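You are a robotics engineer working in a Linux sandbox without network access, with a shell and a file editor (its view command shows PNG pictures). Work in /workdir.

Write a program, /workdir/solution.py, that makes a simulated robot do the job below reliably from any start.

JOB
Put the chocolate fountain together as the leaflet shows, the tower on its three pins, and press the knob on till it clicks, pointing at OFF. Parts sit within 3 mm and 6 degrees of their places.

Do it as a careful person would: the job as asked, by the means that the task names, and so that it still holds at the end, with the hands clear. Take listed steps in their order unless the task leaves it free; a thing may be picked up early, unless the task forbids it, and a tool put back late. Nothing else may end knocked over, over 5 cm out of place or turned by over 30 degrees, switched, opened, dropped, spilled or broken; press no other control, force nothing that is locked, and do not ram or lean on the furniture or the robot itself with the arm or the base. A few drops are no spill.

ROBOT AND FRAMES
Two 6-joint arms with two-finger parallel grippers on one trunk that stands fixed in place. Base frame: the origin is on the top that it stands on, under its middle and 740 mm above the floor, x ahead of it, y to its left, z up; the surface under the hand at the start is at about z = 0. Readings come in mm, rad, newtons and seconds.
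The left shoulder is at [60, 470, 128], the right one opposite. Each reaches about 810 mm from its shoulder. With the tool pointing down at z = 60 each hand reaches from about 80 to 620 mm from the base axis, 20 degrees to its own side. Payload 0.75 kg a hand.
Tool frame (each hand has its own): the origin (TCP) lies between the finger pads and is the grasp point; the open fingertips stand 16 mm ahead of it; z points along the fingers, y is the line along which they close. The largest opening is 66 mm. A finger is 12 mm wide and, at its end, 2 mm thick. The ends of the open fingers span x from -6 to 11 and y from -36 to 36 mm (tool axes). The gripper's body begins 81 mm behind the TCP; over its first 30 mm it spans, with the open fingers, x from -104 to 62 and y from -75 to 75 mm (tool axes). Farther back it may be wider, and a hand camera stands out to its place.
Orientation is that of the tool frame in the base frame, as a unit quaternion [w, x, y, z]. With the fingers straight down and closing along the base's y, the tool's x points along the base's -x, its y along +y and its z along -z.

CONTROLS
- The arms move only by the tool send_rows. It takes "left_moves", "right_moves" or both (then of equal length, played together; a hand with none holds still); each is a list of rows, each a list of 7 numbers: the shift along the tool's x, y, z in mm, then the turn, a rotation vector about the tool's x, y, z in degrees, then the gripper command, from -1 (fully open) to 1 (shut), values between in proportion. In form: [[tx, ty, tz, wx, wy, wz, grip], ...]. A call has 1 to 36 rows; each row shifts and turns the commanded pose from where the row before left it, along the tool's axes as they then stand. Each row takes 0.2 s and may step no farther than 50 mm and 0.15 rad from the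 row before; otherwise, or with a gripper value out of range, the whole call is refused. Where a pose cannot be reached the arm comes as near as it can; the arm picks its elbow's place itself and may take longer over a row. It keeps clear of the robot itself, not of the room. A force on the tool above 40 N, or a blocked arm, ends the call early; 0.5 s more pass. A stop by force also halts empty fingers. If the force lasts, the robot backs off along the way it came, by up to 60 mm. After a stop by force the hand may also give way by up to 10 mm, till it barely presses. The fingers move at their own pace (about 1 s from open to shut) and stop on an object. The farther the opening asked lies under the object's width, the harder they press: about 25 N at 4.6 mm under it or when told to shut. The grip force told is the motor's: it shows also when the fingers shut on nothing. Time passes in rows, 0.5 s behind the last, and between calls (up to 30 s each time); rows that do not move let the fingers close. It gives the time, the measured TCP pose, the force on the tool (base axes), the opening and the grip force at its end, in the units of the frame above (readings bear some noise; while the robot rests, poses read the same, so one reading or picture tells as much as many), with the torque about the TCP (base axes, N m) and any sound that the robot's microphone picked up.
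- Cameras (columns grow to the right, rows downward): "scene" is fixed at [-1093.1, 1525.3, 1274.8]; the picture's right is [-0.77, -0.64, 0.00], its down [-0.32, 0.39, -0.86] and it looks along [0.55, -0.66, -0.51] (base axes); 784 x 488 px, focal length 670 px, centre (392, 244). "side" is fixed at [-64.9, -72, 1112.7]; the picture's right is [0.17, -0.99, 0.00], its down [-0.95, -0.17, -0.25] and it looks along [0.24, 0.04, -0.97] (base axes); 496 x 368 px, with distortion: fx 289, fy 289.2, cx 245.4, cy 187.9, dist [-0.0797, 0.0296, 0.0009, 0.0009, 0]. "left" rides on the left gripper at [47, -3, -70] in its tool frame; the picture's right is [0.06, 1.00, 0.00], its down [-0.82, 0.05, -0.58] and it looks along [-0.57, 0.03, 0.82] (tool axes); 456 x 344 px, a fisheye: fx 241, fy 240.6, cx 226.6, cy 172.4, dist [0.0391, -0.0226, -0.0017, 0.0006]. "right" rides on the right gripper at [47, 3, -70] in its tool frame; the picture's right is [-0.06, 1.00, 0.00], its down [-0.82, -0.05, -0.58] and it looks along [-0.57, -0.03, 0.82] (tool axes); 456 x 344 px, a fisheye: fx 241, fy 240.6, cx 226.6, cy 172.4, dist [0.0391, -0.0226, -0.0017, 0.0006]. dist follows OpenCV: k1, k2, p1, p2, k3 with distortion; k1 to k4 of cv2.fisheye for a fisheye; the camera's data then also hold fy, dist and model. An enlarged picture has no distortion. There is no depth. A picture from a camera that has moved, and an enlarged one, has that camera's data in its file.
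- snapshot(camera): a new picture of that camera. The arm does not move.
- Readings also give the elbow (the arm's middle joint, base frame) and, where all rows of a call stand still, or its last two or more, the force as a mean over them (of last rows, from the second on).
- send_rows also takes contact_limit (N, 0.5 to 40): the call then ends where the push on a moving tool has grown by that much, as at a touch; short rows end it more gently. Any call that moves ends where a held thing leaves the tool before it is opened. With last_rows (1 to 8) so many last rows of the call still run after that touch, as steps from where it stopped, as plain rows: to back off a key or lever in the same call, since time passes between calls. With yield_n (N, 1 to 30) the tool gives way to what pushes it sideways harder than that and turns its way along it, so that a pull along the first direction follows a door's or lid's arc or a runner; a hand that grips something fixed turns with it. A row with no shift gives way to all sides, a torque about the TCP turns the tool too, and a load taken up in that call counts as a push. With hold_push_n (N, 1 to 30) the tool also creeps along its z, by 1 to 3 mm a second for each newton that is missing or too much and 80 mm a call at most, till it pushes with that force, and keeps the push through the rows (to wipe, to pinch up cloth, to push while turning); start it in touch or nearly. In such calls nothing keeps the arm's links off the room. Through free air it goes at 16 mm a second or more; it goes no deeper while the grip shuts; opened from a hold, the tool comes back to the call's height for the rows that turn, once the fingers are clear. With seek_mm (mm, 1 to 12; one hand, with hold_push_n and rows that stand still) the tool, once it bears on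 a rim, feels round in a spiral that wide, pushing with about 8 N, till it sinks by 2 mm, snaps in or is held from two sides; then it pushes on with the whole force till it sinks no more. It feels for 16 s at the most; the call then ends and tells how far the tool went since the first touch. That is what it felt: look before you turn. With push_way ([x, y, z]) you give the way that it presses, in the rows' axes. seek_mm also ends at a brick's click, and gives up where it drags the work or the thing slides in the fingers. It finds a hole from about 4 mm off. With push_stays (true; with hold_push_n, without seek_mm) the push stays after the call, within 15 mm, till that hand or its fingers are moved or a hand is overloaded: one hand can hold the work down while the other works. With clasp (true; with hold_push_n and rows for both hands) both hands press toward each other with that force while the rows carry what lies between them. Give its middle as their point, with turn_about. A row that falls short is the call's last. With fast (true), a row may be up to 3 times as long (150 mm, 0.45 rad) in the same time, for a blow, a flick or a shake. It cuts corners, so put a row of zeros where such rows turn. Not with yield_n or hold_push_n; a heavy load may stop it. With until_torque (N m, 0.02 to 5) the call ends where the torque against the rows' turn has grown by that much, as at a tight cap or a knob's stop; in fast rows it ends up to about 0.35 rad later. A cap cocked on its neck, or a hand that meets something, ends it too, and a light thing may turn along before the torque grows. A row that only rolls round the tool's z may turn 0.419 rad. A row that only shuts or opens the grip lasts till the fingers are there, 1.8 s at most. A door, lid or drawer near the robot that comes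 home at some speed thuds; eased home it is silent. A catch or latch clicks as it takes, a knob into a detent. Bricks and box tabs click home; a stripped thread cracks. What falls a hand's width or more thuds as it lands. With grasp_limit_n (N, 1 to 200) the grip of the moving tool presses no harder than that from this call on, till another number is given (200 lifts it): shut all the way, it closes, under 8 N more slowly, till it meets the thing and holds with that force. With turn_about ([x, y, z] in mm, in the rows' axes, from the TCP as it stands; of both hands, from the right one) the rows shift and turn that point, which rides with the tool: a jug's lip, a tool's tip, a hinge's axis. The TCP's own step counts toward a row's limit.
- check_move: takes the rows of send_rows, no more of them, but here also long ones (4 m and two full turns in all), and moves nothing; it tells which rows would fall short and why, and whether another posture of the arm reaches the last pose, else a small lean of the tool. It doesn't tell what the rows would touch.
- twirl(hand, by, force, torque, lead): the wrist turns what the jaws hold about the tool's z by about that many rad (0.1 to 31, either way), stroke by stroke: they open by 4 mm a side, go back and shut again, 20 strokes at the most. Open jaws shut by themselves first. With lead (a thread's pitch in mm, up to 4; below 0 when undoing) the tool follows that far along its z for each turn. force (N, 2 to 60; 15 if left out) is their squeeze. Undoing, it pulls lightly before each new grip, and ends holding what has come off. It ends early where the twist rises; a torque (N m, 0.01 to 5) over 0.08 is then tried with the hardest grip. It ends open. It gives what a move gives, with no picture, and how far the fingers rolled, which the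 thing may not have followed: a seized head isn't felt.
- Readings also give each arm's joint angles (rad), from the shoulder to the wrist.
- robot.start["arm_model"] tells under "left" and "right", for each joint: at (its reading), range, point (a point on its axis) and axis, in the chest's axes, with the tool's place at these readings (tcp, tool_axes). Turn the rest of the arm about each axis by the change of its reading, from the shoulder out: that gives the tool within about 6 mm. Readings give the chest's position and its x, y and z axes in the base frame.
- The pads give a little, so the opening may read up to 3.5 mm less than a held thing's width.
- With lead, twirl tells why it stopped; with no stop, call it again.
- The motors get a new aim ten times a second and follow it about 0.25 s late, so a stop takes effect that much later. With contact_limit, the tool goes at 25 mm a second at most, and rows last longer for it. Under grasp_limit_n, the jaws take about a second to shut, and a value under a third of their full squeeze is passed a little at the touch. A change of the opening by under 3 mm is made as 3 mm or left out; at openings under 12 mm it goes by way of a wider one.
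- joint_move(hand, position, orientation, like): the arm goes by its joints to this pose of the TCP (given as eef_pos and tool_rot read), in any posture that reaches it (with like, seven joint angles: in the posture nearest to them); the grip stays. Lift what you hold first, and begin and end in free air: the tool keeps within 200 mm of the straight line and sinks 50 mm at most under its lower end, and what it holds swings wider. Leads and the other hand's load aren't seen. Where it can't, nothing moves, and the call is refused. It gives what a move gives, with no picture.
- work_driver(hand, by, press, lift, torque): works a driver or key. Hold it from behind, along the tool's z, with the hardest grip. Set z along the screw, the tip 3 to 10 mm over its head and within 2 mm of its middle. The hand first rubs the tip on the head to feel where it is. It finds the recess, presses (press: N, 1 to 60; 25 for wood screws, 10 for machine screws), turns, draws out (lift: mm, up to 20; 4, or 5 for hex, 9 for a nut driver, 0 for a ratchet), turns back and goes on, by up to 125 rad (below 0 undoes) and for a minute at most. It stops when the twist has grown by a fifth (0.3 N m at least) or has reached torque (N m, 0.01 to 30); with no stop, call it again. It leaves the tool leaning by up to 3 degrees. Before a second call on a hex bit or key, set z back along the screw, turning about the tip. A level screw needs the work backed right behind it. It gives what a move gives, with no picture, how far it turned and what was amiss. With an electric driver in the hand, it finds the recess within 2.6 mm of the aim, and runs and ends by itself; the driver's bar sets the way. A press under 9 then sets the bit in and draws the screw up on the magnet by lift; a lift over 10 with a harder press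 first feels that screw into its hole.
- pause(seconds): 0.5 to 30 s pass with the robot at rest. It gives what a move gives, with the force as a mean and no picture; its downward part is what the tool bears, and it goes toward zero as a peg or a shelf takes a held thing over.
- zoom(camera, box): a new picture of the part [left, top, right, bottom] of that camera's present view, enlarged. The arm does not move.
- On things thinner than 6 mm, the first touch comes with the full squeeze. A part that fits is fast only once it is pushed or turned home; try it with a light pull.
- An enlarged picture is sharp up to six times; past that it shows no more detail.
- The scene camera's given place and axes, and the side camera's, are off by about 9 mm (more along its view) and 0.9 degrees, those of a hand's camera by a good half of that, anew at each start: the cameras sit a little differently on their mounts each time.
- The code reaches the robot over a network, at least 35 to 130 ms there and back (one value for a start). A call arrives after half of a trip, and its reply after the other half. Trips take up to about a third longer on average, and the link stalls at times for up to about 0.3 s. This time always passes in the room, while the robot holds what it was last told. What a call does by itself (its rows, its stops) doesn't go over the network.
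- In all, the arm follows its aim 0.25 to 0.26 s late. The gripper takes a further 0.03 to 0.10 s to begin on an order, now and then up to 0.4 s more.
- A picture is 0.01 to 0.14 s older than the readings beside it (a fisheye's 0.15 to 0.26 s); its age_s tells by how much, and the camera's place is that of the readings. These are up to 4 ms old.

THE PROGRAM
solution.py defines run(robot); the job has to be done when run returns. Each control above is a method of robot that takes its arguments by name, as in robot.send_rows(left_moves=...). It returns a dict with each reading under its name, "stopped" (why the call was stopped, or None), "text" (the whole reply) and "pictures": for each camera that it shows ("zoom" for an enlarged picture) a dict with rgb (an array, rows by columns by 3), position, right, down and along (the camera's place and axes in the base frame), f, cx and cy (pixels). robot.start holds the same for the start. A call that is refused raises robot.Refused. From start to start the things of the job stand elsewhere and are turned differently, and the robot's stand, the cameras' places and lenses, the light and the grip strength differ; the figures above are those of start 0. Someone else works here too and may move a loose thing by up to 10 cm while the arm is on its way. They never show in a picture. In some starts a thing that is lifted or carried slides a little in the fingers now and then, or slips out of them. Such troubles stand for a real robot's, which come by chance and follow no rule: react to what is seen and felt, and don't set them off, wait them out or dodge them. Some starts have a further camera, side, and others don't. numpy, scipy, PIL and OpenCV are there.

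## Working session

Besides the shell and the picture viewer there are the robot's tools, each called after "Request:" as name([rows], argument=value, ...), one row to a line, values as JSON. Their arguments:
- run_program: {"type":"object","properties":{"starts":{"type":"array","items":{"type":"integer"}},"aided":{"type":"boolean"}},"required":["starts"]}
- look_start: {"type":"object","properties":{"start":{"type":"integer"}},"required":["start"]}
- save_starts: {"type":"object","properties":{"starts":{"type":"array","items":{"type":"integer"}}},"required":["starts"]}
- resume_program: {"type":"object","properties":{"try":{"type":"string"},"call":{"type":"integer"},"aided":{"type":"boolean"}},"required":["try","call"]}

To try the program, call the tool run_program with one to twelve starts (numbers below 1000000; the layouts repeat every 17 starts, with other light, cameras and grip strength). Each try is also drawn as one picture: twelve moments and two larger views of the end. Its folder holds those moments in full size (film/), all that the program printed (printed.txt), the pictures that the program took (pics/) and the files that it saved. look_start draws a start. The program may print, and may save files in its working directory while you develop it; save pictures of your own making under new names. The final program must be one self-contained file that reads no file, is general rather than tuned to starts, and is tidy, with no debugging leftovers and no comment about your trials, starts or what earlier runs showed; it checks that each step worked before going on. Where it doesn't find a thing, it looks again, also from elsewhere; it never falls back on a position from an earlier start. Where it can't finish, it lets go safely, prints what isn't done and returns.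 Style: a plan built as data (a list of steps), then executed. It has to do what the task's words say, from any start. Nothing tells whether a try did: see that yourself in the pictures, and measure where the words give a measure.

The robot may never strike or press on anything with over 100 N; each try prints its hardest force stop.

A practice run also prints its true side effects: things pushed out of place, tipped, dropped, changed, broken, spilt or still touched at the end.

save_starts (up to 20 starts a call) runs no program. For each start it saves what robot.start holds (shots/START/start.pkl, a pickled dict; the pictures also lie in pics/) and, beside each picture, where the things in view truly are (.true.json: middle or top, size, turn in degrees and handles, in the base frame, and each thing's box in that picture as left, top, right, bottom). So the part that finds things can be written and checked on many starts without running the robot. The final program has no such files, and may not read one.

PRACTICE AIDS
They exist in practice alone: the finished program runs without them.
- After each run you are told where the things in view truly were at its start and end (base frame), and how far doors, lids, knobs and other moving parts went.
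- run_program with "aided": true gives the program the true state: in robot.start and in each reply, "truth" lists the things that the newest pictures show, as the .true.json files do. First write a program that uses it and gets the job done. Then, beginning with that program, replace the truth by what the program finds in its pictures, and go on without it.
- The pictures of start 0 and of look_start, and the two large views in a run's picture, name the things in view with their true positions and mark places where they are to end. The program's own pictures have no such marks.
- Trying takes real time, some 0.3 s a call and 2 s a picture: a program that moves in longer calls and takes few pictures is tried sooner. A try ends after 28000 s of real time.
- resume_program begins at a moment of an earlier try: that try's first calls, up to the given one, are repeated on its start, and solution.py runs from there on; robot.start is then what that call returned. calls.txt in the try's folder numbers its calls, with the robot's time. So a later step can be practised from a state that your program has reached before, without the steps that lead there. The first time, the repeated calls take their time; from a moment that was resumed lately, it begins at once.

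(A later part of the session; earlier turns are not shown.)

```bash
cd /workdir; cat src/h_planning.py src/g_motion.py src/c_parts.py
```

```text
# ----------------------------------------------------------------------------------------------
# Keeping clear: postures, paths and places to look from
# ----------------------------------------------------------------------------------------------

HOME = np.array([0, -0.55, 1.55, 0, 1.6, 0])
TRAVEL_ROOM = 18.0
FINGER_ALLOWANCE = 8.5      # at work, fingers may come so much nearer to things than the rest of the arm
UNSEEN = [Block(box((-400, 900), (-900, 900), (-10, 175)), drawn=False),    # what may stand where nothing is known yet
          Block([(x, y, z) for x, z in ((390, 0), (520, 275), (900, 275), (900, 0)) for y in (-900, 900)], drawn=False)]


class Room:
    """What is in the way of one arm as the world stands now; the other arm may be given in several postures."""

    def __init__(self, world, side, gap=FULLY_OPEN, without=(), other_postures=None):
        self.world, self.side = world, side
        standing = [name for name in BULKS if name in world.slot and name not in without and world.parent[name] not in SIDES]
        self.obstacles = [(inv(world.pose(name)), block) for name in standing for block in BULKS[name]]
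        self.obstacles += [(inv(pose), block) for pose, block in ROBOT_BULKS]
        self.obstacles += [(np.eye(4), block) for block in UNSEEN if not world.surveyed]
        self.feet = [(inv(world.pose(each + " shoulder")), block) for each in SIDES for block in ARM_FOOT]
        self.wall = apply(world.pose("leaflet"), (193, 0, 0))[0] if "leaflet" in world.slot else 700.0
        self.tool_balls = np.vstack([HAND_BALLS, finger_balls(gap), self.load(side)])
        other = OTHER[side]
        other_fingers = [(0, y, z, r) for y in (-35, 35) for z, r in ((0, 22), (-50, 35))]
        other_balls = np.vstack([HAND_BALLS, other_fingers, self.load(other)[::3]])
        self.other = np.vstack([world.balls(other, joints, other_balls) for joints in other_postures or [world.joints[other]]])

    def load(self, side):
        held = [name for name in BULKS if self.world.parent.get(name) == side]
        return np.vstack([np.zeros((0, 4)), *(part_balls(name, self.world.local[name]) for name in held)])

    def free(self, points, obstacles=None):
        """How far points are from everything that stands."""
        return np.min([block.distance(apply(back, points)) for back, block in obstacles or self.obstacles], axis=0)

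    def from_other_arm(self, points):
        return (cdist(points, self.other[:, :3]) - self.other[:, 3]).min(1)

    def room(self, postures, tool_balls=None):
        """The least distance between the arm and anything else, for each posture."""
        tool_balls = self.tool_balls if tool_balls is None else tool_balls
        balls = np.array([self.world.balls(self.side, joints, tool_balls) for joints in postures])
        points, radii = balls[:, 4:, :3].reshape(-1, 3), balls[:, 4:, 3].ravel()
        free = np.min([self.free(points, self.obstacles + self.feet), points[:, 2], self.wall - points[:, 0],
                       self.from_other_arm(points) - 15], axis=0)
        return (free - radii).reshape(len(balls), -1).min(1)

    def working_room(self, postures, gap):
        """The least room in some postures at a part, leaving out what the hand holds."""
        return self.room(postures, np.vstack([HAND_BALLS, finger_balls(gap) - [0, 0, 0, FINGER_ALLOWANCE]])).min()

    def passable(self, start, goal, distance):
        """Whether a straight line of the joints keeps a distance; near the ends it may be less."""
        path = np.linspace(start, goal, int(np.abs((goal - start) * JOINT_LEVERS).sum() / 20) + 2)
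        run = np.linspace(0, norm((goal - start) * JOINT_LEVERS), len(path))
        first, last = self.room(path[[0, -1]])
        wanted = np.minimum(distance, np.minimum(first - 1 + 0.1 * run, last - 1 + 0.1 * run[::-1]))
        return all((self.room(path[k::4]) >= wanted[k::4]).all() for k in range(min(4, len(path))))

    def exits(self, joints):
        """Postures above, behind and around one, to go by."""
        tool = links(joints)[2]
        back = -unit(tool[:3, 3] * [1, 1, 0])
        shifts = [up * UP + way * back for up, way in ((50, 0), (110, 0), (110, 60), (190, 20), (190, 120), (280, 100))]
        shifts += [polar(reach, a, up) for reach, up in ((45, 10), (90, 70)) for a in around(8)] + [-70 * tool[:3, 2]]
        return [solve_joints(shifted(tool, shift)) for shift in shifts]

    def route(self, goal):
        """The stops of a clear way from the present joints to a goal, as wide a one as there is."""
        start = self.world.joints[self.side]
        if self.passable(start, goal, TRAVEL_ROOM):
            return [goal]
        midway = (start + goal) / 2 - [0, 0.45, 0, 0, 0, 0]
        detours = np.random.default_rng(0).normal(midway, [0.35, 0.25, 0.3, 0.3, 0.3, 0.3], (30, 6))
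        stops = np.array([np.clip(stop, *limits(stop)) for stop in (*self.exits(start), *self.exits(goal), *detours, HOME)])
        for distance in (TRAVEL_ROOM, 11, 5):
            way = self.shortest_way(np.vstack([start, goal, stops[self.room(stops) > distance]]), distance)
            if way is not None:
                return way
        raise Trouble(f"no clear way for the {self.side} arm")

    def shortest_way(self, stops, distance):
        """From the first stop to the second; legs are checked as the shortest way needs them."""
        lengths, clear = cdist(stops * JOINT_LEVERS, stops * JOINT_LEVERS) + 100, set()
        while True:
            distances, onward = dijkstra(lengths, indices=1, return_predecessors=True)
            if distances[0] == np.inf:
                return None
            way = [0]
            while way[-1] != 1:
                leg = way[-1], onward[way[-1]]
                if leg not in clear and not self.passable(*stops[list(leg)], distance):
                    lengths[leg] = lengths[leg[::-1]] = np.inf
                    break
                clear.add(leg)
                way.append(leg[1])
            else:
                return stops[way[1:]]

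    def viewpoints(self, target, slants, distances, size=40.0, bearing=None):
        """Postures, best first, whose camera has a point in clear sight in the free part of its picture.

        Slants are the wished angles of the line of sight from straight down, the first liked best.
        """
        mount = self.world.local[self.side + " camera"]
        sight = mount[:3, :3] @ rot_x(rad(14)) @ UP
        offset = np.arctan2(-sight[0], sight[2])
        options = []
        for (i, slant), (k, distance), azimuth in product(enumerate(slants), enumerate(distances), around(24)):
            axes = pointing(azimuth, rad(slant) - offset)
            eye = target - distance * axes @ sight
            joints = self.world.joints_for(self.side, frame(eye - axes @ mount[:3, 3], axes))
            aside = 0 if bearing is None else 3 * np.cos(azimuth - bearing) ** 2
            travel = 0.15 * norm(joints - self.world.joints[self.side])
            options.append((strain(joints) + 0.4 * i + 0.4 * k + aside + travel, joints, eye))
        for cost, joints, eye in sorted(options, key=lambda option: option[0]):
            if cost == np.inf:
                return
            line = eye + np.outer(np.linspace(0.1, 1 - size / norm(target - eye), 20), target - eye)
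            if self.room([joints])[0] > TRAVEL_ROOM + 5 and self.free(line).min() > 0 and self.from_other_arm(line).min() > 0:
                yield joints


def part_balls(name, pose):
    corners = apply(pose, np.vstack([block.corners for block in BULKS[name]]))
    return np.column_stack([corners, np.zeros(len(corners))])
# ----------------------------------------------------------------------------------------------
# Moving the arms. Their joints are soft and stick, so each is led by what it would lag.
# ----------------------------------------------------------------------------------------------

OPEN, SHUT = -1.0, 1.0
ROWS_PER_CALL = 36
LANDING_NOISE = rad(0.35)
STIFFNESS = 1000 * np.array([100, 245, 400, 60, 130, 25])     # of the joints, in N mm a radian
ROW_UNITS = np.repeat([1, 180 / np.pi], 3)


class Trouble(Exception):
    """Something did not go as planned."""


def read_pose(reply, side):
    w, x, y, z = reply[side + "_tool_rot"]
    return frame(reply[side + "_eef_pos"], Rotation.from_quat([x, y, z, w]).as_matrix())


def expected_lag(joints):
    """How far the joints sag from their command, and how wide their friction's dead band is."""
    load = np.hypot(*links(joints)[1][3, :2]) / 500
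    return rad([0, 0.9 * load - 0.1, 0.25, 0, 0.05, 0]), rad([0.1, 0.5 + 0.5 * load, 0.35, 0.1, 0.2, 0.15])


class Arms:
    """Sends joint paths as rows and keeps the world's joint readings up to date."""

    def __init__(self, robot, world):
        self.robot, self.world, self.reply = robot, world, robot.start
        self.aim, self.shoulder = {}, {}
        self.grip = dict.fromkeys(SIDES, OPEN)
        self.extra_lead = {side: np.zeros((2, 6)) for side in SIDES}
        self.aim_unsure = set(SIDES)
        self.clicked = False        # whether the knob was last heard to snap on, not to pop off
        for side in SIDES:
            picture, tool = robot.start["pictures"][side], read_pose(robot.start, side)
            shoulder = np.add(robot.start["chest position"], robot.start["arm_model"][side]["point"][1])
            axes = Rotation.from_matrix(np.column_stack([picture[k] for k in ("right", "down", "along")])).as_matrix()
            self.aim[side], self.shoulder[side] = tool, frame(shoulder)
            world.add_arm(side, shoulder, self.read_joints(side), inv(tool) @ frame(picture["position"], axes))

    def read_joints(self, side):
        return solve_joints(inv(self.shoulder[side]) @ read_pose(self.reply, side))

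    def gap(self, side):
        return self.reply[side + "_finger_gap"]

    def take(self, reply):
        sounds = str(reply.get("heard"))
        if "snap" in sounds or "pop" in sounds:
            self.clicked = sounds.rfind("snap") > sounds.rfind("pop")
        if "left_eef_pos" in reply:
            self.reply = reply
            for side in SIDES:
                self.world.move_arm(side, self.read_joints(side))
        return reply

    def command(self, side, joints, ways):
        """The pose to command so that joints moving in these ways (-1, 0, 1) come to these readings."""
        sag, band = expected_lag(joints)
        down, up = self.extra_lead[side]
        lead = (up + down) / 2 - sag + ways * np.maximum(band + (up - down) / 2, 0)
        return self.shoulder[side] @ links(joints + lead)[2]

    def send(self, side, poses, **options):
        rows = []
        for pose in poses:
            step = six_of(inv(self.aim[side]) @ pose)
            parts = int(max(norm(step[:3]) / 48, norm(step[3:]) / 0.145)) + 1
            for k in range(parts):
                row = np.round(six_of(inv(self.aim[side]) @ pose) / (parts - k) * ROW_UNITS, 1)
                self.aim[side] = self.aim[side] @ nudge(row / ROW_UNITS)
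                rows.append([*row.tolist(), self.grip[side]])
        for first in range(0, len(rows), ROWS_PER_CALL):
            reply = self.take(self.robot.send_rows(**{side + "_moves": rows[first:first + ROWS_PER_CALL]}, **options))
            cut_short = reply["stopped"] or next((key for key in reply if "out of reach" in key), None)
            if cut_short:
                self.aim[side] = read_pose(reply, side)
                self.aim_unsure.add(side)
                raise Trouble(f"the {side} arm stopped short: {cut_short}")

    def follow(self, side, path, learning):
        """Goes through joint readings, one to a row, and then eases the lead off."""
        path = np.vstack([self.world.joints[side], path])
        needed = np.abs(path - path[0]).max(0) * JOINT_LEVERS > 0.3
        ways = np.sign(np.diff(path, axis=0)) * needed
        rows = [(path[0], ways[0]), *zip(path[1:], ways), (path[-1], ways[-1]), (path[-1], np.zeros(6))]
        self.send(side, [self.command(side, *row) for row in rows])
        log("follow", side, data=dict(side=side, path=path, ways=ways[-1], read=self.world.joints[side], aim=solve_joints(inv(self.shoulder[side]) @ self.aim[side]), lead=self.extra_lead[side].copy(), held=[n for n, p in self.world.parent.items() if p == side and n in BULKS]))
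        missed = np.clip(path[-1] - self.world.joints[side], -0.02, 0.02)
        missed = learning * (missed - np.clip(missed, -LANDING_NOISE, LANDING_NOISE) * [0.7, 0.4, 0.5, 0.8, 0.7, 0.8])
        self.extra_lead[side] += missed * np.array([ways[-1] < 0, ways[-1] > 0])

    def swing(self, side, stops, pace):
        """Goes by straight lines of the joints through some stops, at up to so many mm a row."""
        stops = np.vstack([self.world.joints[side], stops])
        run = np.concatenate([[0], np.cumsum(norm(np.diff(stops, axis=0) * [450, 450, 400, 280, 280, 280], axis=1) + 1e-6)])
        count = int(1.4 * run[-1] / pace) + 3
        speed = np.minimum(1, np.sin((np.arange(count) + 0.5) / count * np.pi) * 1.5)
        reached = np.cumsum(speed) / speed.sum() * run[-1]
        self.extra_lead[side] *= 0.8
        self.follow(side, np.column_stack([np.interp(reached, run, column) for column in stops.T]), 0.7)

    def glide(self, side, goal, pace=6.0, learning=0.9):
        """Takes the tool along a straight line to a true pose, at so many mm a row."""
        start = self.world.pose(side)
        step = six_of(inv(start) @ goal)
        count = int(max(norm(step[:3]), 200 * norm(step[3:])) / pace) + 1
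        shares = np.concatenate([np.arange(1, count), [count - 0.25] * (count > 1), [count]]) / count
        path = np.array([self.world.joints_for(side, start @ nudge(share * step)) for share in shares])
        now = self.world.joints[side]
        least = np.minimum(-OVERREACH, leeway(now) - 0.01)
        if any((leeway(joints) < least).any() or joints[4] * now[4] < 0 for joints in path):
            raise Trouble(f"the {side} arm cannot reach along its line")
        self.follow(side, path, learning)

    def miss(self, side, goal, point):
        """How far a point that rides with the tool is from where the goal would put it."""
        return apply(goal, point) - apply(self.world.pose(side), point)

    def trim(self, side, goal, point=TIP, within=0.4, tries=6):
        """Glides to a pose again and again till a point of the tool is there."""
        for _ in range(tries):
            askew = norm(rotvec(inv(goal) @ self.world.pose(side)))
            if norm(self.miss(side, goal, point) * [1, 1, 0.4]) < within and askew < 0.015:
                return
            self.glide(side, goal)

    def push(self, side, force):
        """Presses straight down for a moment: each joint is led as far as its share of the force bends it."""
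        joints = self.world.joints[side]
        axes, points, tool = links(joints)
        bend = np.cross(axes, apply(tool, TIP) - points) @ (-force * UP) / STIFFNESS
        ways = np.sign(bend) * (np.abs(bend) > 0.002)
        shares = (0.25, 0.5, 0.75, 1, 1, 1, 1, 0.6, 0.2, 0)
        self.send(side, [self.command(side, joints + share * bend, ways * (share > 0)) for share in shares])

    def seek(self, side, force, width):
        """Presses down, feeling round for a hole, till the tool sinks no more."""
        rows = [[0, 0, 0, 0, 0, 0, self.grip[side]]] * 8
        way = self.world.pose(side)[:3, :3].T @ -UP
        self.take(self.robot.send_rows(**{side + "_moves": rows}, hold_push_n=force, push_way=way.tolist(), seek_mm=width))
        self.aim[side] = read_pose(self.reply, side)
        self.aim_unsure.add(side)

    def set_grip(self, side, grip):
        self.grip[side] = grip
        self.send(side, [self.aim[side]] * 3)

    def open_to(self, side, gap):
        self.set_grip(side, float(1 - 2 * gap / FULLY_OPEN))

    def regain_aim(self, side):
        """After a stop the commanded pose is not known exactly; a move by the joints sets it anew."""
        if side in self.aim_unsure:
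            pose = self.command(side, self.world.joints[side], np.zeros(6))
            x, y, z, w = Rotation.from_matrix(pose[:3, :3]).as_quat().tolist()
            with suppress(self.robot.Refused):
                self.take(self.robot.joint_move(hand=side, position=pose[:3, 3].tolist(), orientation=[w, x, y, z],
                                                like=self.reply[side + "_joint angles"]))
                self.aim[side] = pose
            self.aim_unsure.remove(side)
# ----------------------------------------------------------------------------------------------
# The fountain's parts and the hand. A part's origin lies on its axis, at its foot.
# ----------------------------------------------------------------------------------------------

THIRDS = rad([0, 120, 240])
PIN_CIRCLE = 30.8
SHAFT = np.array([-112.1, 0.0, 0.0])


def tier(skirt, collar, height):
    neck = height - 11.5
    return [Turned([(skirt - 4, 0, -1), (skirt, 0.65, 1), (0.67 * skirt + 0.33 * collar, 0.655 * neck, 0), (collar, neck, 1),
                    (collar, height, 1), (collar - 3.73, height, 1), (collar - 3.73, neck - 2, 1)])]


def slab(x, y, radius, bottom, top):
    return Block(np.vstack([rounded(x, y, radius, z) for z in (bottom, top - 0.5)]))


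SHAPES = {
    "base": [
        Turned([(0, 6, 0), (70.4, 6, 0), (70.9, 9, 0), (72.1, 18, 0), (68.1, 33, 0), (64.3, 48, 0), (62.7, 54.6, 0),
                (60.7, 57.8, 0), (54.3, 57.8, -1), (54.3, 60.7, 1), (11.85, 60.7, 1), (11.85, 69.75, 1), (9.9, 72, 0),
                (0, 72, 0)]),
        Block(np.vstack([box((-4.47, 4.47), (-4.47, 4.47), (72, 88.7)), box((-3.6, 3.6), (-3.6, 3.6), (90,))])),
        slab((-145.9, -40), (-37.85, 37.85), 11.8, 5.25, 28.2),
        Turned([(0, 29.2, 0), (2.88, 29.2, 0), (2.88, 40.7, 1), (1.95, 41.7, 0), (0, 41.7, 0)], SHAFT)],
    "basin": [
        Turned([(13, 0, 0), (54.2, 0, 1), (86, 33.7, 1), (80.8, 34, 1), (53.3, 4, 1), (13, 4, 1)]),
        *(Turned([(0, 4, 0), (5.1, 4, 1), (5.1, 12.2, 1), (2.65, 12.2, 0), (2.65, 23.1, 0), (0.5, 25.8, 0), (0, 25.8, 0)],
                 polar(PIN_CIRCLE, a)) for a in THIRDS)],
    "auger": [
        Turned([(0, 0, 0), (10.9, 0, 1), (10.9, 21.3, 1), (4.47, 21.3, 0), (4.47, 155.5, 0), (1.25, 160, 0), (0, 160, 0)]),
        Flight(11, 20.57, 6, 147.3, rad(-90))],
    "tower": [
        Turned([(12.4, 0, 1), (40, 0, 1), (40, 4, 1), (24.25, 4, 0), (24.25, 62.3, 1), (21.3, 62.3, 0), (21.3, 100.2, 1),
                (18.3, 100.2, 0), (18.3, 134.3, 1), (15.35, 134.3, 0), (15.35, 166, 1), (12.4, 166, 1)]),
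        *(Line(circle(3.6, polar(PIN_CIRCLE, a, 4))) for a in THIRDS)],
    "large tier": tier(62, 25.5, 38),
    "middle tier": tier(50, 22.5, 34),
    "small tier": tier(39, 19.5, 30),
    "crown": [
        Turned([(16, 0, 0), (19.5, 0, 1), (19.5, 14, 0), (29, 28, 1), (27.1, 28, 1), (11.9, 15.2, 1), (11.9, 12, -1),
                (16, 12, -1)])],
    "knob": [
        Turned([(0, 0, 0), (14.6, 0, 1), (14.95, 13, 0), (14.25, 17, 1), (0, 17, 0)]),
        Line([(-13.8, 1.25, 17.6), (-2, 1.25, 17.6), (-2, -1.25, 17.6), (-13.8, -1.25, 17.6), (-13.8, 1.25, 17.6)])],
}
RIDGES = {"knob": [Line([polar(15.05, a, 1), polar(15.05, a, 13)], polar(1, a)) for a in around(24)]}

STAND_HEIGHT = 12.0
STAND = slab((-35, 35), (-35, 35), 8.2, -STAND_HEIGHT, 0.4)     # in the frame of the auger on it
BOARD = np.array([(x, y, z) for x, z in ((0, 0), (134, 265)) for y in (-210, 210)], float)
SHAPES["leaflet"] = [Block(np.vstack([BOARD, BOARD + (1, 0, 0)]))]


def drum(*rings):
    return Block([polar(radius * 1.02, a, z) for radius, z in rings for a in around(16)], drawn=False)


BULKS = {   # convex wrappings, for keeping clear
    "base": [drum((72, 0), (72, 20), (62, 61)), drum((12, 61), (12, 72), (6, 90)),
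             Block(box((-146, -40), (-38, 38), (0, 29.2)), drawn=False)],
    "basin": [drum((53.4, 0), (70, 17), (86, 34))],
    "stand": [drum((45, 0), (45, 12))],
    "auger": [drum(*((11, z) for z in range(0, 151, 25)), (2, 160))],
    "tower": [drum((40, 0), (40, 4)), drum((24.5, 4), (24.5, 33), (24.5, 62), (21.5, 100), (18.5, 134), (15.4, 166))],
    "large tier": [drum((62, 0), (50, 17.5), (25.5, 27)), drum((25.5, 27), (25.5, 38))],
    "middle tier": [drum((50, 0), (41, 15), (22.5, 23)), drum((22.5, 23), (22.5, 34))],
    "small tier": [drum((39, 0), (32.5, 12), (19.5, 19)), drum((19.5, 19), (19.5, 30))],
    "crown": [drum((19.5, 0), (29, 28))],
    "knob": [drum((14.5, 0), (14.5, 17))],
    "leaflet": [Block(np.vstack([BOARD, box((193,), (-210, 210), (0, 265))]), drawn=False)],
}
ROBOT_BULKS = [(frame(), drum((60, 0), (60, 110), (35, 250))), (frame((-50, 0, 250)), drum((45, 0), (45, 900)))]
ARM_FOOT = [drum((110, -128), (110, -105)), drum((70, -105), (70, 0))]

TIP = np.array([4.8, 0.0, 16.0])    # between the fingers' ends, in the tool's frame
HAND_SHAPE = [Block(box((-25, 25), (-78, 78), (-125, -76)), drawn=False),
              Block(box((-40, 66), (-25, 25), (-240, -66)), drawn=False)]


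def finger_shape(gap):
    """The fingers in the tool's frame: their wedges are drawn, their roots only hide things."""
    solids = []
    for side in (1, -1):
        def at(*offsets):
            return [side * (gap / 2 + offset) for offset in offsets]
        solids += [
            Block(np.vstack([box((-0.2, 9.8), at(-0.2, 0.8), (16,)), box((-15.6, 17.6), at(4, 20.1), (-26,))])),
            Block(np.vstack([box((-16, 18.3), at(3, 20.5), (-24,)), box((-29, 22), at(4, 24), (-45, -75))]), drawn=False),
            Block(np.vstack([box((18,), at(4, 22), (-32, -75)), box((31,), at(5, 25), (-44, -59))]), drawn=False)]
    return solids
```

```bash
cd /workdir; cat dev/run.py dev/over_inject.py build.py dev/ed.py; cat dev/common2.py | head -80; ls runs | tail -30
```

```text
import pickle,time,base64,traceback,os
np.set_printoptions(precision=2,suppress=True,linewidth=200)
class Counting:
    def __init__(s,robot,n=0): s.robot,s.n,s.start,s.Refused,s.t=robot,n,robot.start,robot.Refused,0
    def __getattr__(s,k):
        def f(**a):
            r=getattr(s.robot,k)(**a); s.n+=1; s.t=r.get('time_s',s.t)
            extra={x:y for x,y in r.items() if not x.startswith(("left_","right_","chest")) and "allow a turn" not in x and x not in('text','pictures','time_s','stops so far') and not x.startswith('stopped in') and y}
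            tr=extra.pop('truth',None)
            if extra: log('REPLY',k,extra)
            if tr and DEV.get('part'):
                for t in (tr['things'] if isinstance(tr,dict) else tr):
                    if DEV['part'].split()[0] in t['name'] and 'stand' not in t['name']: log('TRUE',t['name'],t['centre'],t['yaw'])
            if k in('send_rows','joint_move') and DEV.get('trace'): log('POSE',k,r[DEV['trace']+'_eef_pos'],round(np.degrees(heading(read_pose(r,DEV['trace'])[:3,1])),1),r[DEV['trace']+'_ft_force'],r[DEV['trace']+'_finger_gap'])
            return r
        return f
DEV=dict(robot=None,k=0)
def keep(name,x):
    with open(name,'ab') as f: pickle.dump(x,f)
def log(*a,fit=None,data=None):
    if data is not None: return keep('moves.pkl',dict(data,n=DEV['robot'].n))
    line=' '.join(f'{x:.2f}' if isinstance(x,(float,np.floating)) else str(x) for x in a)
    if fit is not None and DEV.get('draw',True) and DEV.get('surveyed'):
        DEV['k']+=1; pic=fit.picture; im=pic.rgb.copy()
        for pose,col in ((fit.guess,(0,120,255)),(fit.pose,(0,255,0))):
            o=Outline(pic,fit.shape,pose,fit.others,6)
            for u,v in o.pixels(pose): cv2.circle(im,(int(round(u*8)),int(round(v*8))),4,col,-1,cv2.LINE_AA,3)
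        cv2.putText(im,f"{DEV['k']} {a[1]} {fit.match:.2f}",(3,14),0,0.45,(0,255,255),1,cv2.LINE_AA)
        key=lambda sh: next((n for n in SHAPES if SHAPES[n][0] is sh[0]),None) or (2*(sh[0].corners[:,1].min()+0.2),len(sh))
        keep('fits.pkl',dict(k=DEV['k'],name=a[1],kind=a[0],side=a[2] if a[0]=='measure' else None,jpg=cv2.imencode('.jpg',pic.rgb,[cv2.IMWRITE_JPEG_QUALITY,97])[1],f=pic.f,centre=pic.centre,bend=pic.bend,pose=fit.pose,guess=fit.guess,prior=fit.prior,match=fit.match,others=[(key(sh),P) for sh,P in fit.others]))
        os.makedirs('fits',exist_ok=True); cv2.imwrite(f"fits/{DEV['k']:03d}.jpg",im[:,:,::-1]); line+=f" #{DEV['k']}"
    if a[0]=='measure' and a[3] and a[6]<12: line='. '+line
    with open('log.txt','a') as f: f.write(f"{DEV['robot'].n} {line}\n")
def dump(w,k):
    a=dict(w.arms.__dict__); [a.pop(x) for x in('robot','world')]; a['reply']={x:y for x,y in a['reply'].items() if x!='pictures'}
    e={x:y for x,y in w.eyes.__dict__.items() if x not in('robot','world','arms','lens')}
    lens={s:{x:y for x,y in p.__dict__.items() if x not in('rgb','levels')} for s,p in w.eyes.lens.items()}
    o={x:y for x,y in w.__dict__.items() if x not in('robot','world','arms','eyes')}; o['grasp']=None
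    pickle.dump(dict(n=w.robot.n,k=k,world=w.world.__dict__,arms=a,eyes=e,lens=lens,own=o),open(f'state{k}.pkl','wb'))
    log('STATE',k,'t',w.robot.t,'cpu',time.process_time())
def restore(robot,st):
    def new(c,d): o=c.__new__(c); o.__dict__.update(d); return o
    W=new(World,st['world']); A=new(Arms,dict(st['arms'],robot=robot,world=W))
    E=new(Eyes,dict(st['eyes'],robot=robot,world=W,arms=A,lens={s:new(Picture,d) for s,d in st['lens'].items()}))
    return new(Worker,dict(st['own'],robot=robot,world=W,arms=A,eyes=E))
def scene(w,point,half):
    if 'scene' not in DEV: DEV['scene']=w.robot.snapshot(camera='scene')['pictures']['scene']
    p=DEV['scene']; d=point-p['position']; u=p['cx']+p['f']*(d@p['right'])/(d@p['along']); v=p['cy']+p['f']*(d@p['down'])/(d@p['along'])
    return w.robot.zoom(camera='scene',box=[int(u-half),int(v-half),int(u+half),int(v+half)])['pictures']['zoom']['rgb']
def run(robot):
    st=pickle.load(open(RESUME,'rb')) if RESUME else None
    R=DEV['robot']=Counting(robot,st['n'] if st else 0)
    w=None; todo=PLAN
    try:
        if st: w=restore(R,st)
        else: w=Worker(R); w.survey()
        DEV['surveyed']=True
        for k in range(min(st['k'],7) if st else 0,LAST):
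            todo=PLAN[k:]; DEV['part']=PLAN[k].part; dump(w,k); w.carry_out(PLAN[k]); log('RESULT',PLAN[k].part,*w.off_seat(PLAN[k]))
        dump(w,LAST)
        todo=w.inspect() if LAST==8 else []
    except Exception:
        log(traceback.format_exc()); print(traceback.format_exc().splitlines()[-1][:200])
    if w: w.retire(todo)
    if todo: print('NOT DONE',[s.part for s in todo])
_grip=Worker.grip; DONE=set()
def grip(self,name,grasp):
    if name in DONE: return _grip(self,name,grasp)
    DONE.add(name)
    rng=np.random.default_rng(int(abs(self.world.pose(name)[0,3])*1000))
    for _ in range(20):
        swing=rng.choice([-1,1])*rng.uniform(8,15); roll=rng.choice([-1,1])*rng.uniform(8,15)*(name in ROLLING); up=rng.uniform(-2,2)
        real=grasp._replace(pose=upright(up*UP,rad(roll))@grasp.pose@frame(PAD,rot_y(rad(swing)))@frame(-PAD))
        c=Chooser(self.world,[s for s in PLAN if s.part==name][0],None)
        if c.rate(real,self.world.pose(name)@real.pose,LIFT,hover)<np.inf and min((b.distance(apply(real.pose,HAND_BALLS[:,:3]))-HAND_BALLS[:,3]).min() for b in BULKS[name])>4: break
    else: return _grip(self,name,grasp)
    log('INJECT',name,swing,roll,up)
    _grip(self,name,real)
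    self.grasp=grasp
    self.world.local[name]=inv(grasp.pose)@real.pose@self.world.local[name]
Worker.grip=grip
"""python build.py [last=8] [state file to resume from]   |   python build.py final"""
import glob,sys,re,pickle
parts=[open(f).read().strip('\n') for f in sorted(glob.glob('/workdir/src/[a-y]_*.py'))]
a=sys.argv[1:]
if a[:1]==['final']:
    text='\n\n\n'.join(parts+[open('/workdir/src/z_run.py').read().strip('\n')])+'\n'
    text=re.sub(r'^ *log\(.*\n','',text,flags=re.M)
else:
    res=a[1] if len(a)>1 else None
    if res: res='/workdir/'+res; print('resume at call',pickle.load(open(res,'rb'))['n'])
    text='\n\n\n'.join(parts+[f'LAST={int(a[0]) if a else 8}; RESUME={res!r}',open('/workdir/dev/run.py').read(),open('/workdir/dev/over.py').read()])
open('/workdir/solution.py','w').write(text)
def sub(f,a,b):
    f='/workdir/'+(f if '/' in f else __import__('glob').glob(f'/workdir/src/{f}_*.py')[0][9:]); s=open(f).read(); assert s.count(a)==1,(f,s.count(a),a); open(f,'w').write(s.replace(a,b))
def between(f,a,b,new):
    f='/workdir/'+(f if '/' in f else __import__('glob').glob(f'/workdir/src/{f}_*.py')[0][9:]); s=open(f).read(); i=s.index(a); j=s.index(b,i) if b else len(s); open(f,'w').write(s[:i]+new+s[j:])
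from common import *
from mock import Mock
G=load(*[f.split('/')[-1][:-3] for f in sorted(glob.glob('/workdir/src/[a-y]_*.py'))]); G['log']=lambda *a,**k:None; globals().update(G)
NM={'large tier':'large','middle tier':'middle','small tier':'small'}
def layout(s):
    T=truth(s); T['leaflet']=T['leaflet']@frame((-96.5,0,0))
    R=Mock(s%17); W=World(); A=Arms(R,W); W.surveyed=True
    for n in BULKS: W.put(n,None,T[NM.get(n,n)],ON_TABLE)
    return W
033_start410
033_start411
033_start412
033_start413
033_start414
033_start415
033_start416
034_start309
035_start428
035_start445
035_start462
035_start479
035_start496
036_start417
036_start418
036_start419
036_start420
037_start417
037_start418
037_start420
037_start421
038_start513
038_start530
038_start547
039_start15
040_start15
041_start530
041_start564
041_start581
041_start598
```

```bash
cd /workdir; cat src/a_geometry.py src/e_arm.py src/d_pictures.py
```

```text
from collections import namedtuple
from contextlib import suppress
from itertools import islice, product

import cv2
import numpy as np
from scipy.linalg import block_diag
from scipy.sparse.csgraph import dijkstra
from scipy.spatial import ConvexHull
from scipy.spatial.distance import cdist
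from scipy.spatial.transform import Rotation

# ----------------------------------------------------------------------------------------------
# Poses: 4 x 4 matrices, millimetres and radians
# ----------------------------------------------------------------------------------------------

UP = np.array([0.0, 0.0, 1.0])
norm = np.linalg.norm
inv = np.linalg.inv
rad = np.radians


def rot(vector):
    return cv2.Rodrigues(np.asarray(vector, float).reshape(3))[0]


def rotvec(matrix):
    return Rotation.from_matrix(matrix[:3, :3]).as_rotvec()


def rot_x(a):
    c, s = np.cos(a), np.sin(a)
    return np.array([[1, 0, 0], [0, c, -s], [0, s, c]])


def rot_y(a):
    c, s = np.cos(a), np.sin(a)
    return np.array([[c, 0, s], [0, 1, 0], [-s, 0, c]])


def rot_z(a):
    c, s = np.cos(a), np.sin(a)
    return np.array([[c, -s, 0], [s, c, 0], [0, 0, 1]])


def frame(position=(0, 0, 0), axes=np.eye(3)):
    pose = np.eye(4)
    pose[:3, :3] = axes
    pose[:3, 3] = position
    return pose


def upright(position, yaw=0.0):
    return frame(position, rot_z(yaw))


def nudge(six):
    """The pose of a shift and a rotation vector."""
    return frame(six[:3], rot(six[3:]))


def six_of(pose):
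    return np.concatenate([pose[:3, 3], rotvec(pose)])


def adjoint(pose):
    """Carries a small shift and turn from a pose's own frame into the outer one."""
    axes = pose[:3, :3]
    return np.block([[axes, np.cross(pose[:3, 3], axes.T).T], [np.zeros((3, 3)), axes]])


def spread_of(shift, turn):
    """A covariance from standard deviations in mm and degrees, one or three of each."""
    return np.diag(np.concatenate([np.ones(3) * shift, np.ones(3) * rad(turn)]) ** 2)


def apply(pose, points):
    return np.asarray(points, float) @ pose[:3, :3].T + pose[:3, 3]


def shifted(pose, shift):
    return frame(pose[:3, 3] + shift, pose[:3, :3])


def unit(v):
    return v / (norm(v, axis=-1, keepdims=True) + 1e-12)


def wrap(angle, period=2 * np.pi):
    return (angle + period / 2) % period - period / 2


def heading(v):
    return np.arctan2(v[1], v[0])


def yaw_of(pose):
    return np.arctan2(pose[1, 0] - pose[0, 1], pose[0, 0] + pose[1, 1])


def lean_of(pose):
    return np.arccos(np.clip(pose[2, 2], -1, 1))


def polar(radius, angle, z=0.0):
    return np.array([radius * np.cos(angle), radius * np.sin(angle), z])


def around(count):
    return np.arange(count) * 2 * np.pi / count
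# ----------------------------------------------------------------------------------------------
# An arm's links, in a frame at its shoulder
# ----------------------------------------------------------------------------------------------

SIDES = ("left", "right")
OTHER = {"left": "right", "right": "left"}
UPPER_ARM, FOREARM, HAND = np.array([60.0, 0.0, 300.0]), 299.7, 199.7
JOINTS_LOW = np.array([-1.31, -1.2, 0.45, -1.9, 0.2, -2.9])     # clear of stops, body and singular postures
JOINTS_HIGH = np.array([1.31, 1.17, 2.85, 1.9, 2.13, 2.9])
BACKWARD_LOW = np.array([-1.31, -1.2, 0.45, -1.0, -1.2, -2.9])  # the same with the wrist bent backward
BACKWARD_HIGH = np.array([1.31, 1.17, 3.0, 1.0, -0.2, 2.9])
JOINT_LEVERS = np.array([450.0, 450.0, 400.0, 150.0, 200.0, 60.0])
OVERREACH = 0.04                                                # by so much these limits may be passed at need
FULLY_OPEN = 65.9


def links(joints):
    """The joints' axes, a point on each, and the tool's pose."""
    waist = rot_z(joints[0])
    elbow = waist @ rot_y(joints[1]) @ UPPER_ARM
    forearm = waist @ rot_y(joints[1] + joints[2] - np.pi / 2)
    wrist = elbow + FOREARM * forearm[:, 0]
    bent = forearm @ rot_x(joints[3]) @ rot_y(joints[4])
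    tool = bent @ rot_x(joints[5]) @ rot_y(np.pi / 2)
    axes = np.array([UP, waist[:, 1], waist[:, 1], forearm[:, 0], bent[:, 1], bent[:, 0]])
    points = np.array([0 * UP, 0 * UP, elbow, wrist, wrist, wrist])
    return axes, points, frame(wrist + HAND * tool[:, 2], tool)


def solve_joints(tool):
    """The joints for a tool pose, elbow up. The wrist bends backward only where that saves it half a roll."""
    wrist = tool[:3, 3] - HAND * tool[:3, 2]
    upper = norm(UPPER_ARM)
    far = np.clip(norm(wrist), 50, upper + FOREARM - 1e-6)
    rise = np.arctan2(wrist[2], np.hypot(wrist[0], wrist[1]))
    waist = heading(wrist)
    elbow_rise = rise + np.arccos((upper ** 2 + far ** 2 - FOREARM ** 2) / (2 * upper * far))
    shoulder = np.arctan2(UPPER_ARM[2], UPPER_ARM[0]) - elbow_rise
    pitch = np.arccos((FOREARM ** 2 + far ** 2 - upper ** 2) / (2 * FOREARM * far)) - rise
    w = (rot_z(waist) @ rot_y(pitch)).T @ tool[:3, :3] @ rot_y(-np.pi / 2)
    roll, bend, spin = np.arctan2(w[1, 0], -w[2, 0]), np.arccos(np.clip(w[0, 0], -1, 1)), np.arctan2(w[0, 1], w[0, 2])
    if abs(roll) > 2:
        roll, bend, spin = wrap(roll + np.pi), -bend, wrap(spin + np.pi)
    return np.array([waist, shoulder, pitch - shoulder + np.pi / 2, roll, bend, spin])


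def limits(joints):
    return (JOINTS_LOW, JOINTS_HIGH) if joints[4] > 0 else (BACKWARD_LOW, BACKWARD_HIGH)


def leeway(joints):
    """How far each joint is from its limits."""
    low, high = limits(joints)
    return np.minimum(joints - low, high - joints)


def strain(joints):
    """How awkward a posture is; infinite beyond the joints' limits."""
    room = leeway(joints)
    if room.min() < 0:
        return np.inf
    nearness = np.exp(-room / 0.15) + np.exp(-room / 0.03)
    return nearness.sum() + 0.1 * joints[3] ** 2 + 0.05 * joints[5] ** 2 + 4 * (joints[4] < 0)


def pointing(azimuth, tilt):
    """Tool axes with the fingers leaning from straight down toward an azimuth, and closing level."""
    return rot_z(azimuth) @ rot_y(np.pi - tilt)


def finger_balls(gap):
    """Small balls (x, y, z, radius) along the fingers' edges, in the tool's frame."""
    depths = [15, 6, -4, -15, -26, -38, -50, -63, -76]
    sections = [np.interp(depths, [-76, -45, -26, 16], edge) for edge in
                ([-28, -28, -15, 0.8], [22, 30, 17, 8.8], [5, 5, 5, 0.8], [23, 23, 19, 0.8])]
    return np.array([(x, side * (gap / 2 + y), z, 1.0) for z, x0, x1, y0, y1 in zip(depths, *sections)
                     for x in (x0, x1) for y in (y0, y1) for side in (-1, 1)])


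HAND_BALLS = np.array([*((0, y, -100, 23) for y in range(-57, 58, 19)), (48, 0, -82, 20), (30, 0, -98, 20),
                       (-45, 0, -118, 26), (-80, -12, -128, 30), (-80, 12, -128, 30),
                       (0, 0, -135, 40), (0, 0, -168, 38), (0, 0, -200, 42)], float)


def arm_balls(shoulder, joints, tool_balls):
    """Balls that hold the arm, followed by those that ride with its tool, in the base frame."""
    _, points, tool = links(joints)
    elbow, wrist = points[2], points[3]
    centres = np.vstack([np.outer([0.3, 0.55, 0.8, 1], elbow), elbow + np.outer(np.arange(1, 6) / 6, wrist - elbow),
                         apply(tool, tool_balls[:, :3])])
    return np.column_stack([apply(shoulder, centres), np.concatenate([[50, 40, 45, 55, 50, 45, 38, 38, 38], tool_balls[:, 3]])])
# ----------------------------------------------------------------------------------------------
# Pictures, and fitting a shape's edges to them
# ----------------------------------------------------------------------------------------------

PIXEL_CENTRE = 0.5
EDGE_HALF = 0.12    # the slope at which an edge counts by half


class Picture:
    """One picture with its lens. Points are given in the camera's frame."""

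    def __init__(self, data):
        self.rgb = np.ascontiguousarray(data["rgb"])
        self.size = np.array(self.rgb.shape[1::-1])
        self.f = np.array([data["f"], data.get("fy", data["f"])])
        self.centre = np.array([data["cx"], data["cy"]]) - PIXEL_CENTRE
        self.bend = data["dist"] if data.get("model") == "fisheye" else None
        self.levels = {}

    def project(self, points):
        points = np.atleast_2d(points)
        if self.bend is None:
            return points[:, :2] / np.maximum(points[:, 2:], 1e-3) * self.f + self.centre
        r = norm(points[:, :2], axis=1) + 1e-9
        angle = np.arctan2(r, points[:, 2]).clip(0, 1.5)
        bent = angle * np.polyval([*self.bend[::-1], 1], angle ** 2)
        return points[:, :2] * (bent / r)[:, None] * self.f + self.centre

    def holds(self, pixels, margin=3):
        inside = ((pixels >= margin) & (pixels <= self.size - 1 - margin)).all(1)
        return inside if self.bend is None else inside & (norm((pixels - self.centre) / self.f, axis=1) < 1.05)

    def slopes(self, level):
        """The colour slopes at 1 / 2**level of the size, with their direction as a doubled angle."""
        if level not in self.levels:
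            image = np.sqrt(self.rgb.astype(np.float32) + 4)
            for _ in range(level):
                image = cv2.pyrDown(image)
            image = cv2.GaussianBlur(image, (0, 0), 0.9 if level == 0 else 0.5)
            gx, gy = (cv2.Sobel(image, cv2.CV_32F, *order, scale=0.125) for order in ((1, 0), (0, 1)))
            self.levels[level] = np.dstack([(gx * gx - gy * gy).sum(2), (2 * gx * gy).sum(2)])
        return self.levels[level]

    def edge_profiles(self, level, pixels, normals, reach):
        """How much of an edge there is at each step along the normals."""
        steps = np.arange(-reach, reach + 1)[None, :, None]
        line = pixels[:, None] / 2 ** level + steps * normals[:, None]
        tangents = normals[:, None, ::-1] * [-1, 1]
        slopes = sum(cv2.remap(self.slopes(level), (line + k * tangents).astype(np.float32), None, cv2.INTER_LINEAR)
                     for k in (-1.5, 0, 1.5)) / 3
        doubled = np.column_stack([normals[:, 0] ** 2 - normals[:, 1] ** 2, 2 * normals[:, 0] * normals[:, 1]])
        return np.sqrt(np.maximum((slopes * doubled[:, None]).sum(2), 0))


def clearness(slope):
    return slope ** 2 / (slope ** 2 + EDGE_HALF ** 2)


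def hidden(shape, pose, points):
    """Which points of the camera's frame a shape at this pose hides from the camera."""
    back = inv(pose)
    local = apply(back, points)
    return np.any([solid.hides(back[:3, 3], local) for solid in shape], axis=0)


class Outline:
    """The edges of a shape that one picture should show, with the shape at a pose in the camera's frame."""

    def __init__(self, picture, shape, pose, others, spacing=5):
        self.picture = picture
        eye = inv(pose)[:3, 3]
        step = np.clip(spacing * norm(eye) / picture.f[0], 0.8, 8)
        points, tangents, outward = (np.vstack(a) for a in zip(*(solid.edges(eye, step) for solid in shape)))
        seen = apply(pose, points)
        keep = (seen[:, 2] > 15) & picture.holds(picture.project(seen))
        points, tangents, lifted = points[keep], tangents[keep], apply(pose, points + 0.12 * outward)[keep]
        keep = np.ones(len(points), bool)
        for other, other_pose in [(shape, pose), *others]:
            keep[keep] = ~hidden(other, other_pose, lifted[keep])
        self.points, self.tangents = points[keep], tangents[keep]

    def pixels(self, pose):
        return self.picture.project(apply(pose, self.points))

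    def normals(self, pose):
        along = unit(self.picture.project(apply(pose, self.points + 0.05 * self.tangents)) - self.pixels(pose))
        return along[:, ::-1] * [-1, 1]

    def rates(self, pose):
        """How the pixels move with each of the pose's six freedoms."""
        pixels = self.pixels(pose)
        return np.dstack([(self.pixels(pose @ nudge(1e-4 * e)) - pixels) / 1e-4 for e in np.eye(6)])

    def find_edges(self, pose, level, reach):
        """Offsets (pixels) and weights of the edges that cross each point's normal."""
        profile = self.picture.edge_profiles(level, self.pixels(pose), self.normals(pose), reach + 1)
        before, here, after = profile[:, :-2], profile[:, 1:-1], profile[:, 2:]
        peak = (here > before) & (here >= after)
        fine = 0.5 * (before - after) / np.minimum(before - 2 * here + after, -1e-9)
        return (np.arange(-reach, reach + 1) + np.where(peak, fine, 0)) * 2 ** level, peak * clearness(here)

    def shifts(self, pose, level, reach, count):
        """The shifts across the picture, up to some pixels, at which the outline meets most edges."""
        slopes = self.picture.slopes(level)
        reach = int(reach / 2 ** level) + 1
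        pad = reach + 2
        pixels = np.round(self.pixels(pose) / 2 ** level).astype(int) + pad
        normals = self.normals(pose)
        bins = np.round(np.arctan2(normals[:, 1], normals[:, 0]) / np.pi * 12).astype(int) % 12
        score = np.zeros((2 * reach + 1,) * 2, np.float32)
        for b in np.unique(bins):
            doubled = np.float32([np.cos(b * np.pi / 6), np.sin(b * np.pi / 6)])
            across = np.maximum(slopes @ doubled - 0.5 * norm(slopes, axis=2), 0)
            answer = np.pad(across / (across + 2 * EDGE_HALF ** 2), pad, constant_values=0.1)
            for u, v in pixels[bins == b]:
                score += answer[v - reach:v + reach + 1, u - reach:u + reach + 1]
        v, u = np.nonzero(score >= cv2.dilate(score, np.ones((5, 5))))
        best = np.argsort(-score[v, u])[:count]
        best = best[score[v, u][best] >= 0.75 * score.max()]
        return (np.column_stack([u, v])[best] - reach) * 2.0 ** level


class Fit:
    """A shape's pose in the camera's frame, drawn from a guess with a spread onto the edges of a picture."""

    def __init__(self, picture, shape, guess, spread, others=(), pose=None):
        self.picture, self.shape, self.others = picture, shape, others
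        self.guess, self.prior = guess, inv(spread + np.diag([1e-4] * 3 + [1e-8] * 3))
        self.pose = guess if pose is None else pose
        self.information = np.zeros((6, 6))
        self.pull = np.zeros(6)
        self.match, self.count = 0.0, 0

    def settle(self, widths):
        """Draws the outline to edges within ever smaller widths (pixels)."""
        for width in widths:
            level = int(np.clip(np.log2(width / 1.5), 0, 3))
            outline = Outline(self.picture, self.shape, self.pose, self.others, 5 if level == 0 else 8)
            if len(outline.points) < 6:
                self.match, self.count = 0.0, 0
                return self
            rates = np.einsum("nik,ni->nk", outline.rates(self.pose), outline.normals(self.pose))
            offsets, weights = outline.find_edges(self.pose, level, int(3 * width / 2 ** level) + 2)
            strayed = six_of(inv(self.guess) @ self.pose)
            change = np.zeros(6)
            for _ in range(6):
                near = weights * np.exp(-0.5 * ((offsets - (rates @ change)[:, None]) / width) ** 2)
                total = near.sum(1)
                aim = (near * offsets).sum(1) / (total + 1e-9)
                trust = total / (total + 0.25) / (2 * width) ** 2
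                self.information = rates.T @ (rates * trust[:, None])
                pull = rates.T @ (trust * aim)
                change = np.linalg.solve(self.information + self.prior, pull - self.prior @ strayed)
            self.pull = pull - self.information @ change
            self.pose = self.pose @ nudge(change)
            self.match, self.count = near.max(1).mean(), len(near)
        return self

    def surprise(self):
        strayed = six_of(inv(self.guess) @ self.pose)
        return strayed @ self.prior @ strayed


def fit_shape(picture, shape, guess, spread, others=(), tries=3):
    """The best fit near a guess: shifts across the picture are searched, the rest is drawn in."""
    outline = Outline(picture, shape, guess, others, 6)
    if len(outline.points) < 6:
        return Fit(picture, shape, guess, spread, others)
    rates = outline.rates(guess)
    shift_rate = rates.mean(0)
    shift_spread = shift_rate @ spread @ shift_rate.T + np.eye(2)
    gain = spread @ shift_rate.T @ inv(shift_spread)
    rest = spread - gain @ shift_rate @ spread
    across = np.einsum("nik,ni->nk", rates, outline.normals(guess))
    blur = np.sqrt(np.einsum("nk,kl,nl->n", across, rest, across).mean())
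    extent = outline.pixels(guess).std(0).max()
    level = int(np.clip(np.log2(min(max(blur, 1), extent / 8) + 1e-3), 0, 3))
    reach = min(3 * np.sqrt(np.linalg.eigvalsh(shift_spread)[-1]) + 2, 200)
    widths = [w for w in (12, 8, 5, 3.3, 2.2) if w <= max(1.5 * 2 ** level, min(blur, extent / 8), 2.2)] + [1.5, 1.1]
    fits = []
    for shift in outline.shifts(guess, level, reach, tries):
        pose = guess @ nudge(gain @ shift)
        missing = outline.pixels(guess).mean(0) + shift - outline.pixels(pose).mean(0)
        fits.append(Fit(picture, shape, guess, spread, others, pose @ nudge(gain @ missing)).settle(widths))
    return max(fits, key=lambda fit: fit.match - 0.002 * fit.surprise()).settle([1.1])
```

```bash
cd /workdir; grep -l LOST runs/*/log.txt | while read f; do echo $f $(grep LOST $f | head -3 | tr '\n' ';'); done; echo; for d in runs/03[2-9]* runs/04*; do p=$(grep -v '^The fountain' $d/printed.txt | sort | uniq -c | head -4 | cut -c1-130 | tr '\n' ';'); [ -n "$p" ] && echo $d $p; done; ls runs | wc -l
```

```text
runs/024_start213/log.txt 153 LOST large tier [159.13 -2.1 41.19] 0.00;
runs/029_start302/log.txt 39 LOST basin [320.73 409.14 30.42] 0.00;
runs/029_start305/log.txt 148 LOST large tier [286.61 -40.71 41.25] 0.00;
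runs/030_start313/log.txt 39 LOST basin [326.36 356.95 73.44] 0.00;
runs/030_start315/log.txt 40 LOST basin [327.78 361.25 98.09] 0.00;
runs/030_start316/log.txt 283 LOST crown [311.53 148.74 247.67] 50.20;
runs/031_start310/log.txt 289 LOST small tier [ 355.89 -182.65 96.56] 0.00;
runs/037_start417/log.txt 247 LOST middle tier [460.86 3.34 38.65] 0.00;
runs/038_start530/log.txt 263 LOST small tier [ 50.66 -143.93 89.69] 0.00;
runs/041_start598/log.txt 108 LOST tower [446.82 377.82 43.7 ] 0.00;275 LOST small tier [193.73 -0.12 201.29] 0.00;

runs/032_start400 1 basin: the left arm stopped short: stopped in row 8 (left hand): the held thing left the tool; the commanded pose is now t;
runs/032_start402 1 middle tier: the left arm cannot reach along its line; 1 middle tier: the middle tier is not where it was;
runs/032_start406 1 middle tier: the left arm stopped short: stopped in row 10 (left hand): the held thing left the tool; the commanded pose i;
runs/032_start407 1 knob: the knob is not where it was;
runs/032_start408 1 knob: the knob is not where it was; 1 knob: the left arm cannot reach along its line;
runs/033_start411 1 basin: the basin is not where it was; 1 knob: the left arm stopped short: left hand out of reach, approached as far as the arm can;
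runs/033_start412 1 knob: the knob is not where it was;
runs/033_start413 1 basin: the left arm stopped short: stopped in row 9 (left hand): the held thing left the tool; the commanded pose is now t;
runs/033_start414 1 basin: the left arm stopped short: stopped in row 10 (left hand): the held thing left the tool; the commanded pose is now ; 1 basin: the left arm stopped short: stopped in row 8 (left hand): the held thing left the tool; the commanded pose is now t;
runs/033_start415 1 middle tier: the middle tier is not where it was;
runs/034_start309 1 <run_path>.Trouble: the knob does not come to its place; 1 NOT DONE ['knob']; 1 knob: the left arm cannot reach along its line; 2 knob: the left arm stopped short: stopped in row 11 (left hand): the force on the tool passed its limit at 43 N (the readi;
runs/035_start445 1 knob: the left arm cannot reach along its line;
runs/035_start479 1 knob: the left arm cannot reach along its line;
runs/036_start417 1 <run_path>.Trouble: the tower does not come to its place; 1 NOT DONE ['tower', 'large tier', 'middle tier', 'small tier', 'crown', 'knob']; 1 auger: the auger does not go down; 8 tower: the left arm cannot reach along its line;
runs/036_start418 1 large tier: the large tier does not go home;
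runs/036_start420 3 auger: the auger does not go down; 1 auger: the auger does not go home; 1 large tier: the left arm stopped short: stopped in row 28 (left hand): the force on the tool passed its limit at 42 N (the;
runs/037_start417 1 crown: the crown is not where it was; 1 knob: the knob has slid too far in the fingers; 1 middle tier: the left arm stopped short: stopped in row 12 (left hand): the held thing left the tool; the commanded pose i; 1 tower: the tower has slid too far in the fingers;
runs/037_start418 1 knob: the knob is not where it was;
runs/037_start421 1 tower: the tower has slid too far in the fingers;
runs/038_start530 1 <run_path>.Trouble: the knob does not come to its place; 1 NOT DONE ['knob']; 8 knob: no hand can bring the knob to its place; 1 knob: the knob has slid too far in the fingers;
runs/038_start547 1 basin: the basin is not where it was;
runs/039_start15 1 behind [-1.13 -0.44 2.91 0.42 -0.35 -0.41] [0.77 1.05 0.17]; 1 behind [-1.16 -0.77 3.01 -2.49 0.09 2.4 ] [-1.22 -1.16 -0.3 ]; 1 behind [-1.19 -0.6 2.95 0.28 -0.17 -0.37] [ 1.32 0.71 -1.36]; 1 behind [-1.2 -0.46 2.88 0.21 -0.23 -0.28] [-0.4 -1.42 2.06];
runs/040_start15 1 seat [-1.264, 0.025, 2.634, 0.008, -0.499, -0.093] [-0.17 -0.12 0.57]; 1 seat [-1.289, 0.023, 2.639, -0.082, -0.485, -0.04] [ 0.85 -2.93 3.41]; 1 seat [-1.292, 0.03, 2.441, 0.097, -0.316, -0.18] [ 0.58 -0.03 0.12]; 1 seat [-1.32, 0.022, 2.303, 0.097, -0.164, -0.203] [-0.07 -0.09 0.71];
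runs/041_start530 1 basin: the basin is not where it was;
runs/041_start564 1 <run_path>.Trouble: the knob does not come to its place; 1 NOT DONE ['knob']; 10 knob: no hand can bring the knob to its place; 1 knob: the knob has slid too far in the fingers;
runs/041_start581 1 <run_path>.Trouble: the knob does not come to its place; 1 NOT DONE ['knob']; 9 knob: no hand can bring the knob to its place; 1 knob: the knob has slid too far in the fingers;
runs/041_start598 1 <run_path>.Trouble: the small tier does not come to its place; 1 NOT DONE ['small tier', 'crown', 'knob']; 1 small tier: the right arm stopped short: stopped in row 30 (right hand): the held thing left the tool; the commanded pose ; 11 small tier: the small tier is not to be found;
116
```

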